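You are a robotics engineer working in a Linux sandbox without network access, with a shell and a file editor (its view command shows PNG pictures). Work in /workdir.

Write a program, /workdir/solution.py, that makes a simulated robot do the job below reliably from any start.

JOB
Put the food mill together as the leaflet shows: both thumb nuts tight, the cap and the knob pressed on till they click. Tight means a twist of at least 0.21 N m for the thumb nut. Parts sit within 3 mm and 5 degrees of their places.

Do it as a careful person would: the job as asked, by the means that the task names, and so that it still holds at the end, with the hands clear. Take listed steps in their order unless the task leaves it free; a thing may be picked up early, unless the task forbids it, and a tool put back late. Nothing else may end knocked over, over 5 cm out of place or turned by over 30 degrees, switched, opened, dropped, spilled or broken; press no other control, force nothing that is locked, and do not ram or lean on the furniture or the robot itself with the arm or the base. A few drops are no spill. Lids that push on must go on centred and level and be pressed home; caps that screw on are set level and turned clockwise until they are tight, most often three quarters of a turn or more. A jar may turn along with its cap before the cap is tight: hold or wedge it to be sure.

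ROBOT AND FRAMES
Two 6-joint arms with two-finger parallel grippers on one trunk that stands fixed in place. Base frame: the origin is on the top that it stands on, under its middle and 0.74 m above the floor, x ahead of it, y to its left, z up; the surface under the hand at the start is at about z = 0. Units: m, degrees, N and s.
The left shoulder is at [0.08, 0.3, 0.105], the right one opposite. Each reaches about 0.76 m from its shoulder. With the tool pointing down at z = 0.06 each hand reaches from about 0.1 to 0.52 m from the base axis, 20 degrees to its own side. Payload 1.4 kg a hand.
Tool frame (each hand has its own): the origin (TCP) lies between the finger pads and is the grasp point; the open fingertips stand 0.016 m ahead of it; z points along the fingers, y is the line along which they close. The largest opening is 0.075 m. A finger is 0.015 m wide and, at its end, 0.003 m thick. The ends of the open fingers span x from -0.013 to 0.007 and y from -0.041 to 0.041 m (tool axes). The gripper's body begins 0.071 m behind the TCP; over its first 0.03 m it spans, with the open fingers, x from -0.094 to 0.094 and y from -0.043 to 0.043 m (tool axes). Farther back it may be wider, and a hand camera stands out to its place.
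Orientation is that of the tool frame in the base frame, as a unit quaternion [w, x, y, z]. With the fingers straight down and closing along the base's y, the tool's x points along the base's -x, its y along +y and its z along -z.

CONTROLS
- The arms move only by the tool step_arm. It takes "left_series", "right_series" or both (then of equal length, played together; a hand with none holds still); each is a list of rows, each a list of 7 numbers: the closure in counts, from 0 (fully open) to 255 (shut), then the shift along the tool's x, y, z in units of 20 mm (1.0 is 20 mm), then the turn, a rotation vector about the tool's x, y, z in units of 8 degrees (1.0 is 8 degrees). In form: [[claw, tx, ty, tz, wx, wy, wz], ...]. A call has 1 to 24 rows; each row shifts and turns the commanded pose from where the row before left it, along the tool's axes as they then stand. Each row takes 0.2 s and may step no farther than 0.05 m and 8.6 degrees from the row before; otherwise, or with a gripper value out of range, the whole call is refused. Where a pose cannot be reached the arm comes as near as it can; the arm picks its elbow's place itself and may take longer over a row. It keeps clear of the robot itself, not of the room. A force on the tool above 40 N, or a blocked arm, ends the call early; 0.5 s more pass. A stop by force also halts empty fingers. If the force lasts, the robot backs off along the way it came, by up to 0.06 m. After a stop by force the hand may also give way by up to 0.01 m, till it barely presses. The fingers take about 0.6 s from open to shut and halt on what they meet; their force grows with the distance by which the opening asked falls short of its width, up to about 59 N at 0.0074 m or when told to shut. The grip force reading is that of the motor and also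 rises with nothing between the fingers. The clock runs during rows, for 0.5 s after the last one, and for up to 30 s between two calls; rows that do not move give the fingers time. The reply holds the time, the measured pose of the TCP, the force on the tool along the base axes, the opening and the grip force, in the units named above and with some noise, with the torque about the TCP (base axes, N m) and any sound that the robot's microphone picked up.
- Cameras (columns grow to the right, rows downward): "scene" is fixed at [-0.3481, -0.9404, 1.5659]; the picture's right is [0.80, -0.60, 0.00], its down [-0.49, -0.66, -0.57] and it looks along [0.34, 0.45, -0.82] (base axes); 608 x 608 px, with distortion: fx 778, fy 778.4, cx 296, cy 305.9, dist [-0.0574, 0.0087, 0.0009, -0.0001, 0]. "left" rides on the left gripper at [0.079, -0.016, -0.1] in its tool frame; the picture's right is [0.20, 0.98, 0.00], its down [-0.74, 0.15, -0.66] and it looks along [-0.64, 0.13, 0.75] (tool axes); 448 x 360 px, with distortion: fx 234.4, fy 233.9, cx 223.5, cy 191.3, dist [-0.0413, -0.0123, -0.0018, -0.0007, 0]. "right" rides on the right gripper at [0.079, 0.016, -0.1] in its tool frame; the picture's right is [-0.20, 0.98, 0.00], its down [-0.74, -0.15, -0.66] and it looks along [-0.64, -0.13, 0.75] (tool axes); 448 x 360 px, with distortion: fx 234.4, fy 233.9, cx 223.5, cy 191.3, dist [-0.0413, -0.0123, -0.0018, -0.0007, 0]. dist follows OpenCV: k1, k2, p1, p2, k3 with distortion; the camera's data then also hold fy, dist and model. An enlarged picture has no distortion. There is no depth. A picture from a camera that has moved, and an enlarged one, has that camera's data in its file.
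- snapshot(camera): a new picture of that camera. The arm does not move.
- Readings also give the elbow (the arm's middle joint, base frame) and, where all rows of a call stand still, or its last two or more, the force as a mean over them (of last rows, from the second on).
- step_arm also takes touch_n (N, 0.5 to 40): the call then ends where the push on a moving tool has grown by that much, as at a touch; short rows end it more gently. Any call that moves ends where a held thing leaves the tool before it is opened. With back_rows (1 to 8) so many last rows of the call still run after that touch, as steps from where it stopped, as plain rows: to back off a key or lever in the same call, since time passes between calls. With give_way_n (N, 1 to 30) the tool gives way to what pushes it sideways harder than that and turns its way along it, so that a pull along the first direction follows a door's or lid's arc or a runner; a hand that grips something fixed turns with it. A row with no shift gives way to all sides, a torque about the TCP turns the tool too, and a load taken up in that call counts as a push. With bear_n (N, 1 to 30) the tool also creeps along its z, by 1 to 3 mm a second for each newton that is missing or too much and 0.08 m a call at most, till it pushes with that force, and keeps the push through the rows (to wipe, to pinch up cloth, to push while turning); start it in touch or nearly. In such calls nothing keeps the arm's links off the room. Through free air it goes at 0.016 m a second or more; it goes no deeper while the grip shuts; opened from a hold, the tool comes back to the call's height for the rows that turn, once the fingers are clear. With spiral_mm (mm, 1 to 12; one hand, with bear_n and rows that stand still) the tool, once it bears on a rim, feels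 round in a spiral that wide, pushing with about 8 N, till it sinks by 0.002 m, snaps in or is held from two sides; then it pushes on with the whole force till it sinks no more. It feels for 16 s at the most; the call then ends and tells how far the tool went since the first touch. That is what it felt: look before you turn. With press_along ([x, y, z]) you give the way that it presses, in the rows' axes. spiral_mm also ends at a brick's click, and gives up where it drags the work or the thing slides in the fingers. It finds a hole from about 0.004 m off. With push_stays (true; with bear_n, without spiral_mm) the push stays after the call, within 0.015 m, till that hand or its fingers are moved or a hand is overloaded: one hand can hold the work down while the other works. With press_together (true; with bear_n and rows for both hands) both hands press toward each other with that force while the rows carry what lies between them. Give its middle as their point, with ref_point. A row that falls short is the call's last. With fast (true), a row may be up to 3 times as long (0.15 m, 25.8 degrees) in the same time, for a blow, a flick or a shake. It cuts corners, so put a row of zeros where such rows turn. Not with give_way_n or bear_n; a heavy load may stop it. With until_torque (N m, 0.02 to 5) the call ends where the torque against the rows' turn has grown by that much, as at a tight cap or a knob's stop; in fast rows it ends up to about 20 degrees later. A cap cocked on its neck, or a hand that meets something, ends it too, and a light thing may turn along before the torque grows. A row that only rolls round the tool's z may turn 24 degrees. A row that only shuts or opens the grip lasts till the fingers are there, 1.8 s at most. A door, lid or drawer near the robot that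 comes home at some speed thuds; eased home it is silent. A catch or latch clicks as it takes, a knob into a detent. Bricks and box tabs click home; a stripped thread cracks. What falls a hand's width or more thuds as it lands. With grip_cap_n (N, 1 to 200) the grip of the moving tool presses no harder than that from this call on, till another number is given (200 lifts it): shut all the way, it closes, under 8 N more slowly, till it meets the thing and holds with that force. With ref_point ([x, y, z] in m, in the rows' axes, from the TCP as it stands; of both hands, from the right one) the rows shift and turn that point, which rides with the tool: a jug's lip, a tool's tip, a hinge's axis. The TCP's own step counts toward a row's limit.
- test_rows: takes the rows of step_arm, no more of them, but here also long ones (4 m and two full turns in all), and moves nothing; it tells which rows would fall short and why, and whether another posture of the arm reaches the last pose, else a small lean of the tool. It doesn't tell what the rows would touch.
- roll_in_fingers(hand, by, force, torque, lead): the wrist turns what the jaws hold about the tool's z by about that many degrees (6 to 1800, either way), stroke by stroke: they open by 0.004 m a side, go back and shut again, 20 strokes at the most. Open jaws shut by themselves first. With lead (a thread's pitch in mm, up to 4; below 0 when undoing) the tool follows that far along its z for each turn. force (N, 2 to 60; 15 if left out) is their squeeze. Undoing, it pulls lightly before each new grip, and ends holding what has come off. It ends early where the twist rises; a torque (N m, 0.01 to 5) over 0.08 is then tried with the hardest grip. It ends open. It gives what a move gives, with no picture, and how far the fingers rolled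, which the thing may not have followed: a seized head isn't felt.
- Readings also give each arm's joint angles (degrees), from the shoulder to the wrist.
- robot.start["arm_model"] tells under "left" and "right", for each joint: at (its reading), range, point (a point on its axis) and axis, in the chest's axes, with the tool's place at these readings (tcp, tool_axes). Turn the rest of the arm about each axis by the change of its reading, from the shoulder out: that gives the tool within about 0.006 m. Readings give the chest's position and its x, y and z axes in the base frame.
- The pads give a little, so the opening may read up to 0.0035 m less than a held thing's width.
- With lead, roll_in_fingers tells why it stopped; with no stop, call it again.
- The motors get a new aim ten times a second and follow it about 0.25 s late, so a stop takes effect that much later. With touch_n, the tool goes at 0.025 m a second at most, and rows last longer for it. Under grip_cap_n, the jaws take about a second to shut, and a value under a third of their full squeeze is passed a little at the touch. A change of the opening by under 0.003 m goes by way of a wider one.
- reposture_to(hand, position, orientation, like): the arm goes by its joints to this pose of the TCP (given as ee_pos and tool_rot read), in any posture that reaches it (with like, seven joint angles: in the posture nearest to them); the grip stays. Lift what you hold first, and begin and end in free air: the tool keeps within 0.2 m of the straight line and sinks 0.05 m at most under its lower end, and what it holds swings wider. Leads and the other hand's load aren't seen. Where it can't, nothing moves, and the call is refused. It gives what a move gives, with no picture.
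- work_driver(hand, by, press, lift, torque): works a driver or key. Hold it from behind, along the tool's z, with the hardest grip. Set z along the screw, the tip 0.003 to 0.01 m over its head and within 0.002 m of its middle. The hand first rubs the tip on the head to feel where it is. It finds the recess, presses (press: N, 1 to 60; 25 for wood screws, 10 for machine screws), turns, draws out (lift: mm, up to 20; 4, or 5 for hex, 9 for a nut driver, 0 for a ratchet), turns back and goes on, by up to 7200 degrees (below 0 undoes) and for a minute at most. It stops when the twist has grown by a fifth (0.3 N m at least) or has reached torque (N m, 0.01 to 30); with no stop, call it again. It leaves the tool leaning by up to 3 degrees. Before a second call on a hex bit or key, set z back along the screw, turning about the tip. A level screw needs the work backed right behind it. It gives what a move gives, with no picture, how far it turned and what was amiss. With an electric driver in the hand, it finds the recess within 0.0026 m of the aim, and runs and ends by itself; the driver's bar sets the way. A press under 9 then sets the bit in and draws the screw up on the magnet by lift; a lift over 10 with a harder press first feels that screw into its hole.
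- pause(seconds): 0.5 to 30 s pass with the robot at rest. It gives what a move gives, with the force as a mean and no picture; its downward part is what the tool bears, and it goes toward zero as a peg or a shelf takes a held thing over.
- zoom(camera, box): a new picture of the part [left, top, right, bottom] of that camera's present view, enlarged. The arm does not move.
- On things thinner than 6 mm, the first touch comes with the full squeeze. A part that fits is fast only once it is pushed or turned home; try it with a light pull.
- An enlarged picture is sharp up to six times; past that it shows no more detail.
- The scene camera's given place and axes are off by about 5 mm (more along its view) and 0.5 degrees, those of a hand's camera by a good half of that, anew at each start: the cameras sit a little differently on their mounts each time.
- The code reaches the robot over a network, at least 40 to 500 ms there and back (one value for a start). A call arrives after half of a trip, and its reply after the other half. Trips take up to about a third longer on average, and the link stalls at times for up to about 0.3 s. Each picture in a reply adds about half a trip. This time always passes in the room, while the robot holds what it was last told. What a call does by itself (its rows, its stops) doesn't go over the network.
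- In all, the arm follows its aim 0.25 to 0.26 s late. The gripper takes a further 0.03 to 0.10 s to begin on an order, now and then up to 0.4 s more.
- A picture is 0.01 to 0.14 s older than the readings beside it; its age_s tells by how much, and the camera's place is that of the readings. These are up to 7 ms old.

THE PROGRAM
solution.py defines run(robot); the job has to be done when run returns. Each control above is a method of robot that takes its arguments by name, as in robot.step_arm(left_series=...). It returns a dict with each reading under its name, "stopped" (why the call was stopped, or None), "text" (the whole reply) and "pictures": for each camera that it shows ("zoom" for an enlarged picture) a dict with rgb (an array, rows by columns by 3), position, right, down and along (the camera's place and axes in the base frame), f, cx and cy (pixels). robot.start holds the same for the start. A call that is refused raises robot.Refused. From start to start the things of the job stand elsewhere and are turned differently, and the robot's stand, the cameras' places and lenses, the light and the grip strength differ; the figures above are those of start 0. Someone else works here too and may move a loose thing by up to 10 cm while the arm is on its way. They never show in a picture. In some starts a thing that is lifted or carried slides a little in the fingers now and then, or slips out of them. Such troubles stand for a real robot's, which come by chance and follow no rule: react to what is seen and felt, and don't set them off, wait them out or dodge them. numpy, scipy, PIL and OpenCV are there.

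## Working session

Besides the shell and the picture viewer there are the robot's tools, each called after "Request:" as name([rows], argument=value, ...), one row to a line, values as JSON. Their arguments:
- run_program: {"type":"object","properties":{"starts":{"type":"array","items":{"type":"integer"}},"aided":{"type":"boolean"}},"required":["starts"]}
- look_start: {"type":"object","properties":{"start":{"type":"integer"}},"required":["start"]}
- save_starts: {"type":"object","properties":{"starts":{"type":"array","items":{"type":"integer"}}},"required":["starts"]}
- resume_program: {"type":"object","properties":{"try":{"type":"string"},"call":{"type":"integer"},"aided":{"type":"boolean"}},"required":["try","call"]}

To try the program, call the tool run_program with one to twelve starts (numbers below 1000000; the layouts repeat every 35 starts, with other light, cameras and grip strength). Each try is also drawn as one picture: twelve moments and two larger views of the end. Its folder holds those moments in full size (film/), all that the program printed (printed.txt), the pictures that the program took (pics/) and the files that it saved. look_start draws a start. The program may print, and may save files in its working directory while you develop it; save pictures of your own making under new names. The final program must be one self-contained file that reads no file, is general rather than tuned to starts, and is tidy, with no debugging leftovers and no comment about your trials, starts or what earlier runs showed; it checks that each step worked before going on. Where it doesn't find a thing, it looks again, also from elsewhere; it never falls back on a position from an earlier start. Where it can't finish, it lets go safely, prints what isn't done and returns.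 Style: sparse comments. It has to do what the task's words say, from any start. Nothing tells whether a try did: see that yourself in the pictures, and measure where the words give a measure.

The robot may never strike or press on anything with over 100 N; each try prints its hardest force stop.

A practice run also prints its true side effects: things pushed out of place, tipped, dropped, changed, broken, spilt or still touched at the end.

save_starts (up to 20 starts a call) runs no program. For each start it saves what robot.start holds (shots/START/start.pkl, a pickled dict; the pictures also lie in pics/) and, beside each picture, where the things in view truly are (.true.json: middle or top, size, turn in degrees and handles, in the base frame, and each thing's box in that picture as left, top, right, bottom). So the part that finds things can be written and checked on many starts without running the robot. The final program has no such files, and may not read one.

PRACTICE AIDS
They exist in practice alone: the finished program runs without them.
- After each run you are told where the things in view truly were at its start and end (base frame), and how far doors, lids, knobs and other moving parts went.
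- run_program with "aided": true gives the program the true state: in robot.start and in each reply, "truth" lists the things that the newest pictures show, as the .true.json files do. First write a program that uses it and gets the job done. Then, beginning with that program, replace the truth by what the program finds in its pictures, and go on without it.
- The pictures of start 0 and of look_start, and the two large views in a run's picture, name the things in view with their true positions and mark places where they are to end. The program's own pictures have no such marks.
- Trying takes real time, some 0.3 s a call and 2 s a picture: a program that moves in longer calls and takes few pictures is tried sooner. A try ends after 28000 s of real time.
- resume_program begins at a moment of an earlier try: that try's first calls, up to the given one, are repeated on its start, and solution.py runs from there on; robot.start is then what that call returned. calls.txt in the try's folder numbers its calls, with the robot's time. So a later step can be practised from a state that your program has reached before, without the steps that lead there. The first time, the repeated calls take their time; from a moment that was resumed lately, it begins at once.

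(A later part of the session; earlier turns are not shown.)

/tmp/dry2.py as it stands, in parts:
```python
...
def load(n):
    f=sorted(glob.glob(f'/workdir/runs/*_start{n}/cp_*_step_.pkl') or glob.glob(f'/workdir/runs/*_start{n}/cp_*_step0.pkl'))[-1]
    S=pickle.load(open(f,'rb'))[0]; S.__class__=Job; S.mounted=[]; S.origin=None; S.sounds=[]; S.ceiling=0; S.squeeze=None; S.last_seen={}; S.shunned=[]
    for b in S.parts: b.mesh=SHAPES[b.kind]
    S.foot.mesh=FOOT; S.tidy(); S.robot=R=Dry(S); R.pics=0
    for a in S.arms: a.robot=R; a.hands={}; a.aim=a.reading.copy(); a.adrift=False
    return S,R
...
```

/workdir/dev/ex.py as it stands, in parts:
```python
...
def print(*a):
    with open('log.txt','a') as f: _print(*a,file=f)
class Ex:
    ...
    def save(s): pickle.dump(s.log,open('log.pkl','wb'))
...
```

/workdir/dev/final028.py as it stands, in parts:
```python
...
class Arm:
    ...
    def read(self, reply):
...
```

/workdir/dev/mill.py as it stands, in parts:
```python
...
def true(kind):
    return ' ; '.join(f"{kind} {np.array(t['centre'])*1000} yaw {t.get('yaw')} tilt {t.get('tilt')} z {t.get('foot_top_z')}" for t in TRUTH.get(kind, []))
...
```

```bash
cd /workdir; cmp solution.py dev/final028.py && echo same; ls runs/028_start340 runs/028_start340/film; ls runs/028_start340/pics | wc -l; head -c 900 runs/028_start340/calls.txt; echo; sed -E 's/[-0-9.]+/N/g' runs/028_start*/calls.txt | cut -c1-150 | sort | uniq -c | sort -rn | head -20
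```

```text
same
runs/028_start340:
calls.txt
film
film.png
pics
printed.txt
solution.py

runs/028_start340/film:
00_0s.png
01_53s.png
02_110s.png
03_203s.png
04_323s.png
05_495s.png
06_758s.png
07_935s.png
08_1157s.png
09_1427s.png
10_1853s.png
11_2245s.png
662
1 1.9 s step_arm
2 4.5 s step_arm
3 6.4 s step_arm
4 8.9 s step_arm
5 9.8 s reposture_to
6 12.5 s step_arm
7 13.3 s reposture_to
8 17.7 s step_arm
9 17.8 s snapshot
10 21.2 s step_arm
11 21.4 s snapshot
12 24.0 s step_arm
13 24.2 s snapshot
14 27.6 s step_arm
15 27.8 s snapshot
16 28.7 s reposture_to
17 31.2 s step_arm
18 31.4 s snapshot
19 34.6 s step_arm
20 34.8 s snapshot
21 40.7 s step_arm
22 43.8 s step_arm
23 44.0 s snapshot
24 46.6 s step_arm
25 46.8 s snapshot
26 50.2 s step_arm
27 50.4 s snapshot
28 53.0 s step_arm
29 53.1 s snapshot
30 54.1 s reposture_to
31 57.4 s step_arm
32 57.6 s snapshot
33 60.2 s step_arm
34 60.4 s snapshot
35 65.8 s step_arm
36 66.0 s snapshot
37 73.3 s step_arm
38 73.5 s snapshot
39 74.5 s reposture_to
40 78.0 s step_arm
41 78.1 s snapshot
42 80.1 s step_arm
43 85.7 s step_arm
44 87.9 s step_arm
45 88.0 s snapshot
46 89.0 s reposture_to
47 91.9 s step_a
   7984 N N s step_arm
   2545 N N s zoom
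   1130 N N s snapshot
    885 N N s reposture_to
    229 N N s test_rows
```

View /workdir/runs/028_start347/film.png

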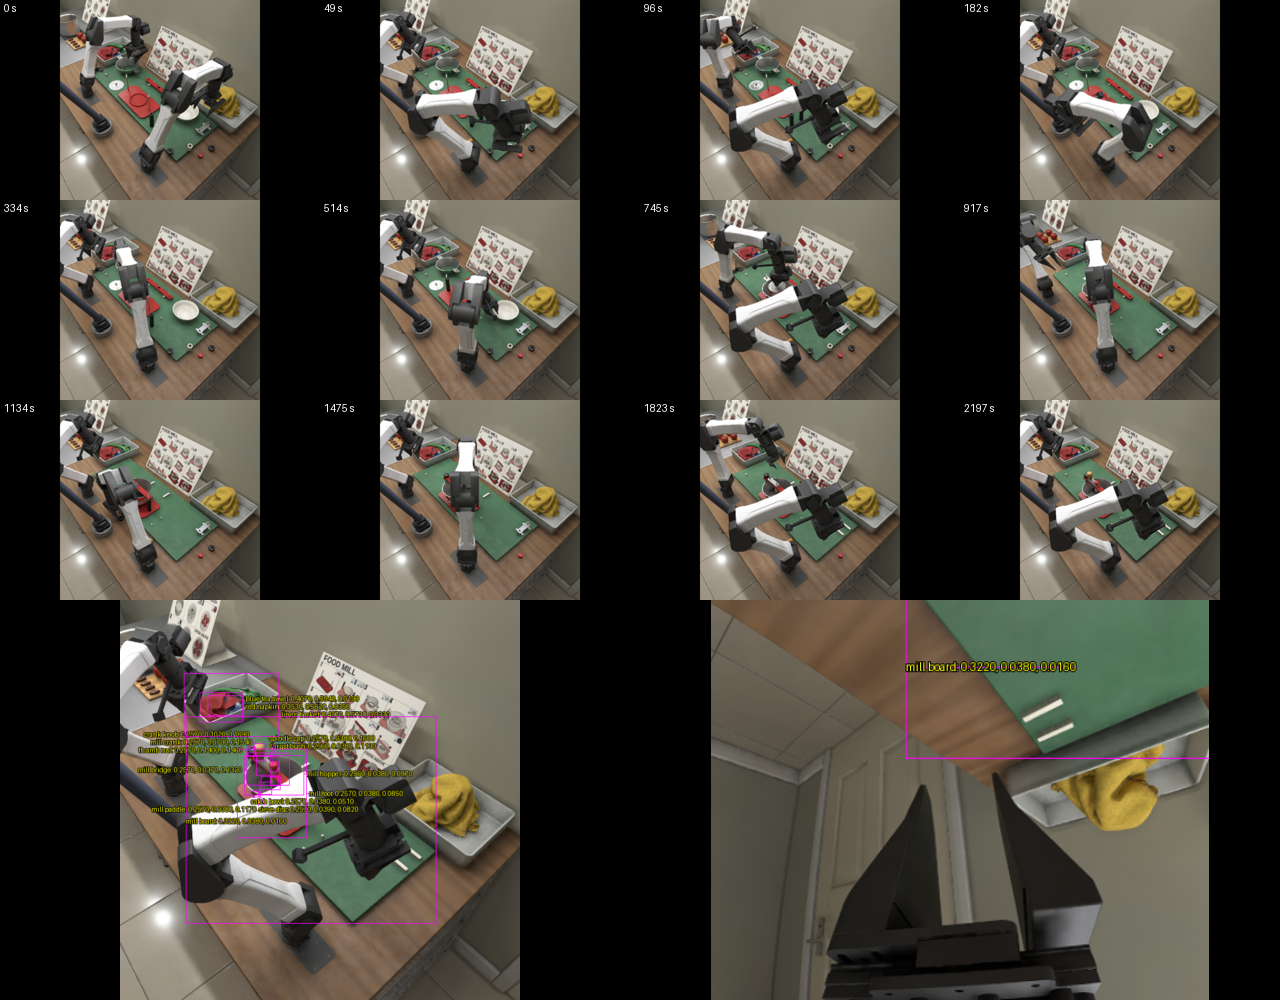

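```bash
cd /workdir; ls pics | head -30; ls runs/028_start347/pics | tail -6; cat runs/028_start347/pics/$(ls runs/028_start347/pics | grep json | tail -1) | head -c 700; grep -rl -i "leaflet" dev/*.py /tmp/*.py 2>/dev/null | head
```

```text
925_zoom.json
925_zoom.png
930_zoom.json
930_zoom.png
931_right.json
931_right.png
{"position": [0.1785, -0.121, 0.2928], "right": [-0.5992, 0.8001, 0.0289], "down": [0.5274, 0.3673, 0.7662], "along": [0.6023, 0.4743, -0.642], "f": 234.4, "cx": 223.5, "cy": 191.3, "fy": 233.9, "dist": [-0.0413, -0.0123, -0.0018, -0.0007, 0], "model": "radial", "age_s": 0.14}dev/final028.py
dev/mill.py
/tmp/mill018.py
/tmp/sol_dev_pre026.py
```

```bash
cd /workdir; cat > /tmp/leaf.py <<'EOF'
import json,glob,numpy as np,cv2
from PIL import Image
best=[]
for run,y0 in (('028_start347',0.038),('028_start340',0.088),('028_start342',-0.062),('028_start336',-0.262)):
    for f in glob.glob(f'/workdir/runs/{run}/pics/*.json'):
        if 'true' in f or 'scene' in f: continue
        d=json.load(open(f))
        try: p=np.array(d['position']); R=np.array([d['right'],d['down'],d['along']])
        except Exception: continue
        P=R@(np.array([0.56,y0,0.11])-p)
        if P[2]>0.08 and abs(P[0]/P[2]*d['f'])<120 and abs(P[1]/P[2]*d['f'])<110 and d['f']<300: best.append((P[2]+0.3*abs(d['along'][2]),f))
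best.sort(); print(best[:6])
ims=[np.array(Image.open(f.replace('.json','.png')).convert('RGB')) for _,f in best[:4]]
a=np.vstack([np.hstack(ims[:2]),np.hstack(ims[2:4])]); Image.fromarray(cv2.resize(a,None,fx=1.6,fy=1.6,interpolation=cv2.INTER_CUBIC)).save('/tmp/v.jpg',quality=92)
EOF
timeout 60 python /tmp/leaf.py
```

```text
[(np.float64(0.35507809), '/workdir/runs/028_start342/pics/489_right.json'), (np.float64(0.39081951000000004), '/workdir/runs/028_start336/pics/121_right.json'), (np.float64(0.40678368000000004), '/workdir/runs/028_start342/pics/100_right.json'), (np.float64(0.41160492), '/workdir/runs/028_start342/pics/501_right.json'), (np.float64(0.42139421), '/workdir/runs/028_start342/pics/585_right.json'), (np.float64(0.42140243), '/workdir/runs/028_start342/pics/586_zoom.json')]
```

View /tmp/v.jpg

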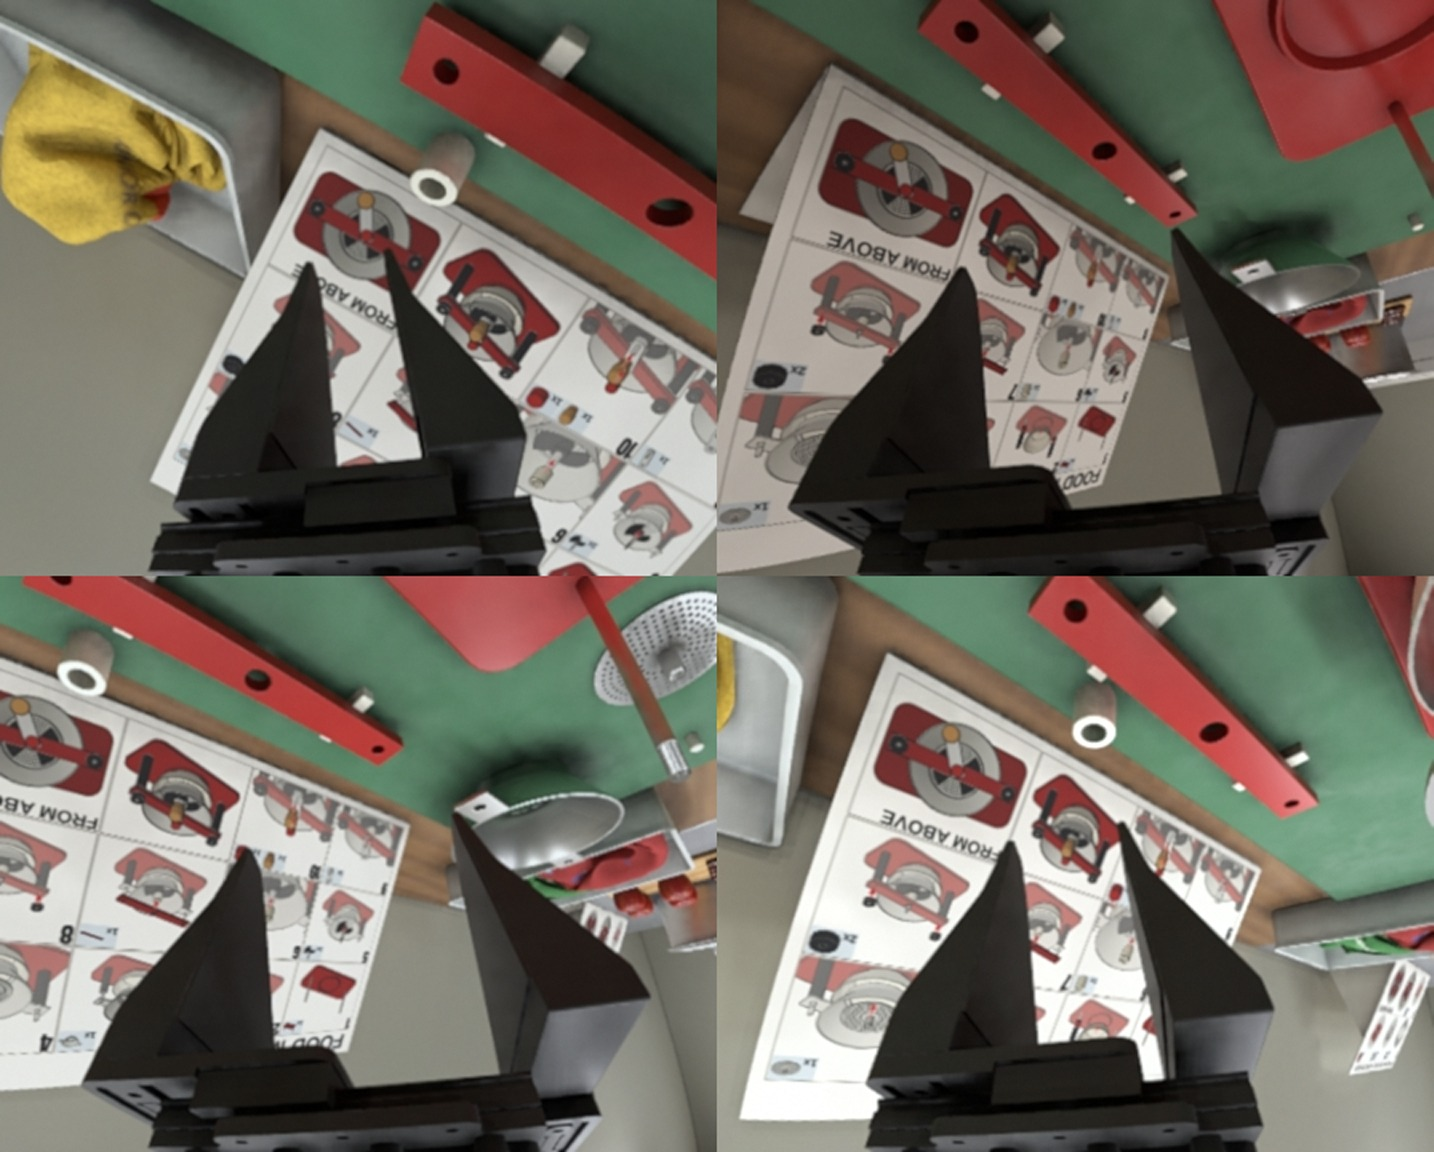

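```bash
cd /workdir; python - <<'EOF'
import json,glob,re
d=json.load(open('shots/0/pics/000_scene.true.json')); print(list(d), sorted({k for t in d['things'] for k in t}))
out=[]
for f in sorted(glob.glob('runs/027_start*/log.txt')):
    L=[l.split() for l in open(f)]
    last=[(float(l[5]),float(l[6])) for l,n in zip(L,L[1:]) if len(l)>6 and l[3]=='tighten' and not (len(n)>3 and n[3]=='tighten')]
    print(f.split('/')[1],[(round(a,1),round(b,2)) for a,b in last])
EOF
cat > /tmp/tl.py <<'EOF'
import glob,sys,re,itertools
for r in sorted(glob.glob('/workdir/runs/028_start*')):
    C=[l.split() for l in open(r+'/calls.txt')]
    P=sorted((f for f in glob.glob(r+'/pics/*.png') if '/000_' not in f),key=lambda f:int(f.split('/')[-1].split('_')[0]))
    shots=[c for c in C if c[3] in('snapshot','zoom')]
    assert len(shots)==len(P),(r,len(shots),len(P))
    kinds=[(f.split('/')[-1][:-4].split('_'),c) for f,c in zip(P,shots)]
    runs=[]
    for wide,g in itertools.groupby(kinds,key=lambda k:k[0][1] in('left','right')):
        g=list(g)
        if wide and len(g)>=4: runs.append(f"{len(g)} wide views at {g[0][1][1]}s (pic {g[0][0][0]})")
    print(r.split('/')[-1],len(P),'pics;','; '.join(runs))
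EOF
python /tmp/tl.py
```

```text
['time_s', 'things'] ['box', 'centre', 'corners', 'foot_top_z', 'name', 'size', 'tilt', 'top_z', 'yaw']
027_start210 [(3.6, 0.54), (3.4, 0.46), (3.7, 0.51)]
027_start212 [(3.7, 0.55), (3.9, 0.48), (3.6, 0.56)]
027_start217 [(3.3, 0.44), (3.9, 0.59), (3.1, 0.43), (3.7, 0.63)]
027_start220 [(3.2, 0.43), (4.0, 0.58), (3.2, 0.37), (3.7, 0.55)]
027_start221 [(3.8, 0.53), (3.7, 0.51)]
027_start222 [(3.4, 0.47), (4.2, 0.55), (3.9, 0.52)]
027_start223 [(3.1, 0.46), (3.7, 0.54), (3.6, 0.53)]
027_start224 [(3.4, 0.47), (3.7, 0.52), (2.9, 0.42), (3.7, 0.59)]
027_start226 [(2.6, 0.41), (3.5, 0.54), (2.9, 0.45), (3.6, 0.57)]
027_start228 [(3.0, 0.36), (3.8, 0.56), (3.1, 0.37), (3.9, 0.56)]
027_start229 [(3.5, 0.53), (3.5, 0.49), (3.6, 0.55)]
027_start230 [(3.6, 0.53), (3.4, 0.41), (4.0, 0.55)]
028_start319 296 pics; 12 wide views at 16.8s (pic 011); 23 wide views at 68.9s (pic 049)
028_start336 292 pics; 12 wide views at 18.3s (pic 012); 23 wide views at 72.3s (pic 050)
028_start337 288 pics; 12 wide views at 18.2s (pic 012); 22 wide views at 77.0s (pic 052)
028_start338 306 pics; 12 wide views at 17.1s (pic 012); 23 wide views at 69.3s (pic 049)
028_start339 276 pics; 12 wide views at 17.8s (pic 012); 21 wide views at 71.4s (pic 049)
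028_start340 328 pics; 12 wide views at 17.8s (pic 012); 19 wide views at 73.5s (pic 049)
028_start341 362 pics; 12 wide views at 16.8s (pic 012); 23 wide views at 68.2s (pic 049); 5 wide views at 421.1s (pic 288)
028_start342 310 pics; 12 wide views at 20.9s (pic 012); 21 wide views at 88.9s (pic 050); 5 wide views at 929.7s (pic 508)
028_start343 333 pics; 12 wide views at 18.6s (pic 012); 23 wide views at 73.8s (pic 049); 9 wide views at 485.2s (pic 311)
028_start346 289 pics; 12 wide views at 17.0s (pic 012); 23 wide views at 69.9s (pic 049)
028_start347 334 pics; 12 wide views at 18.3s (pic 012); 21 wide views at 75.9s (pic 050); 5 wide views at 691.6s (pic 435); 27 wide views at 1828.1s (pic 1085)
028_start349 261 pics; 12 wide views at 18.6s (pic 012); 23 wide views at 78.7s (pic 050)
```

```bash
cd /workdir; cmp solution.py dev/final028.py && echo same; wc -l solution.py; python -c "import ast;ast.parse(open('solution.py').read());print('parses')"; ls runs | grep 028; ls runs/028_start341; ls runs/028_start341/pics | sed -n '560,600p'
```

```text
same
2570 solution.py
parses
028_start319
028_start336
028_start337
028_start338
028_start339
028_start340
028_start341
028_start342
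028_start343
028_start346
028_start347
028_start349
calls.txt
film
film.png
pics
printed.txt
solution.py
656_zoom.png
665_zoom.json
665_zoom.png
670_zoom.json
670_zoom.png
680_right.json
680_right.png
681_zoom.json
681_zoom.png
684_right.json
684_right.png
685_zoom.json
685_zoom.png
688_zoom.json
688_zoom.png
694_zoom.json
694_zoom.png
695_zoom.json
695_zoom.png
701_zoom.json
701_zoom.png
702_zoom.json
702_zoom.png
703_zoom.json
703_zoom.png
705_zoom.json
705_zoom.png
706_zoom.json
706_zoom.png
707_zoom.json
707_zoom.png
720_zoom.json
720_zoom.png
721_zoom.json
721_zoom.png
723_zoom.json
723_zoom.png
727_right.json
727_right.png
728_zoom.json
728_zoom.png
```

```bash
cd /workdir; for s in 340 341 342 343 347; do echo == $s; wc -l runs/028_start$s/calls.txt; cat runs/028_start$s/printed.txt | tail -3; done; head -20 runs/028_start341/calls.txt
```

```text
== 340
1280 runs/028_start340/calls.txt
The food mill is put together.
== 341
1205 runs/028_start341/calls.txt
The food mill is put together.
== 342
1069 runs/028_start342/calls.txt
The food mill is put together.
== 343
1170 runs/028_start343/calls.txt
The food mill is put together.
== 347
1238 runs/028_start347/calls.txt
The food mill is put together.
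1 1.8 s step_arm
2 4.2 s step_arm
3 6.0 s step_arm
4 8.3 s step_arm
5 9.1 s reposture_to
6 11.7 s step_arm
7 12.5 s reposture_to
8 16.7 s step_arm
9 16.8 s snapshot
10 20.0 s step_arm
11 20.1 s snapshot
12 22.5 s step_arm
13 22.6 s snapshot
14 25.8 s step_arm
15 25.9 s snapshot
16 26.7 s reposture_to
17 29.0 s step_arm
18 29.1 s snapshot
19 32.1 s step_arm
20 32.2 s snapshot
```

```bash
cd /workdir; cat > /tmp/sheet.py <<'EOF'
import sys,glob,os
from PIL import Image, ImageDraw
s,lo,hi,out=sys.argv[1],int(sys.argv[2]),int(sys.argv[3]),sys.argv[4]
mx=int(sys.argv[5]) if len(sys.argv)>5 else 20
fs=[f for f in glob.glob(f'runs/028_start{s}/pics/*.png')]
fs=sorted([(int(os.path.basename(f).split('_')[0]),f) for f in fs])
fs=[x for x in fs if lo<=x[0]<=hi]
print(len(fs),[os.path.basename(f) for _,f in fs])
if len(fs)>mx:
    import numpy as np
    fs=[fs[int(i)] for i in np.linspace(0,len(fs)-1,mx)]
W,H=380,320;C=5
R=(len(fs)+C-1)//C
im=Image.new('RGB',(W*C,H*R))
for k,(n,f) in enumerate(fs):
    p=Image.open(f).convert('RGB');p.thumbnail((W,H))
    d=ImageDraw.Draw(p);d.rectangle([0,0,110,14],fill='black');d.text((2,1),os.path.basename(f),fill='yellow')
    im.paste(p,((k%C)*W,(k//C)*H))
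im.save(out)
EOF
python /tmp/sheet.py 341 255 320 /tmp/s341.png
python /tmp/sheet.py 342 475 540 /tmp/s342.png
python /tmp/sheet.py 343 280 345 /tmp/s343.png
python /tmp/sheet.py 347 405 470 /tmp/s347a.png
python /tmp/sheet.py 347 1030 1090 /tmp/s347b.png
python /tmp/sheet.py 347 1090 1240 /tmp/s347c.png 25
```

```text
24 ['255_zoom.png', '256_zoom.png', '257_zoom.png', '259_zoom.png', '260_zoom.png', '261_zoom.png', '273_zoom.png', '274_zoom.png', '275_zoom.png', '282_right.png', '283_zoom.png', '285_right.png', '286_zoom.png', '288_right.png', '291_right.png', '294_right.png', '297_right.png', '300_right.png', '301_zoom.png', '303_right.png', '304_zoom.png', '308_right.png', '317_right.png', '318_zoom.png']
26 ['481_zoom.png', '482_zoom.png', '483_zoom.png', '484_left.png', '489_right.png', '490_zoom.png', '493_right.png', '494_zoom.png', '499_zoom.png', '501_right.png', '502_zoom.png', '504_right.png', '505_zoom.png', '508_right.png', '510_right.png', '512_right.png', '516_right.png', '519_right.png', '520_zoom.png', '522_right.png', '523_zoom.png', '526_zoom.png', '535_right.png', '536_zoom.png', '538_right.png', '539_zoom.png']
23 ['280_zoom.png', '281_right.png', '285_left.png', '286_zoom.png', '288_left.png', '289_zoom.png', '298_right.png', '302_left.png', '303_zoom.png', '307_left.png', '308_zoom.png', '311_left.png', '313_left.png', '315_left.png', '317_left.png', '324_right.png', '327_right.png', '329_right.png', '333_right.png', '337_left.png', '338_zoom.png', '342_left.png', '343_zoom.png']
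22 ['405_zoom.png', '406_left.png', '412_left.png', '413_zoom.png', '420_left.png', '421_zoom.png', '424_zoom.png', '428_left.png', '429_zoom.png', '431_left.png', '432_zoom.png', '435_left.png', '438_left.png', '441_left.png', '446_left.png', '448_left.png', '449_zoom.png', '452_left.png', '453_zoom.png', '456_zoom.png', '463_zoom.png', '464_zoom.png']
20 ['1035_zoom.png', '1036_zoom.png', '1044_zoom.png', '1045_zoom.png', '1047_zoom.png', '1048_zoom.png', '1057_zoom.png', '1058_zoom.png', '1064_left.png', '1065_zoom.png', '1067_left.png', '1068_zoom.png', '1070_left.png', '1071_zoom.png', '1074_left.png', '1075_zoom.png', '1079_left.png', '1080_zoom.png', '1085_left.png', '1088_left.png']
43 ['1091_left.png', '1093_left.png', '1096_right.png', '1098_right.png', '1102_right.png', '1104_right.png', '1107_left.png', '1109_left.png', '1113_left.png', '1116_left.png', '1118_left.png', '1121_left.png', '1124_left.png', '1126_left.png', '1129_left.png', '1136_right.png', '1138_right.png', '1140_right.png', '1143_right.png', '1145_right.png', '1148_right.png', '1150_right.png', '1153_right.png', '1158_right.png', '1163_right.png', '1164_zoom.png', '1168_right.png', '1169_zoom.png', '1175_zoom.png', '1183_zoom.png', '1189_zoom.png', '1199_right.png', '1200_zoom.png', '1204_right.png', '1205_zoom.png', '1212_zoom.png', '1225_zoom.png', '1226_zoom.png', '1235_zoom.png', '1236_zoom.png', '1237_zoom.png', '1239_zoom.png', '1240_zoom.png']
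```

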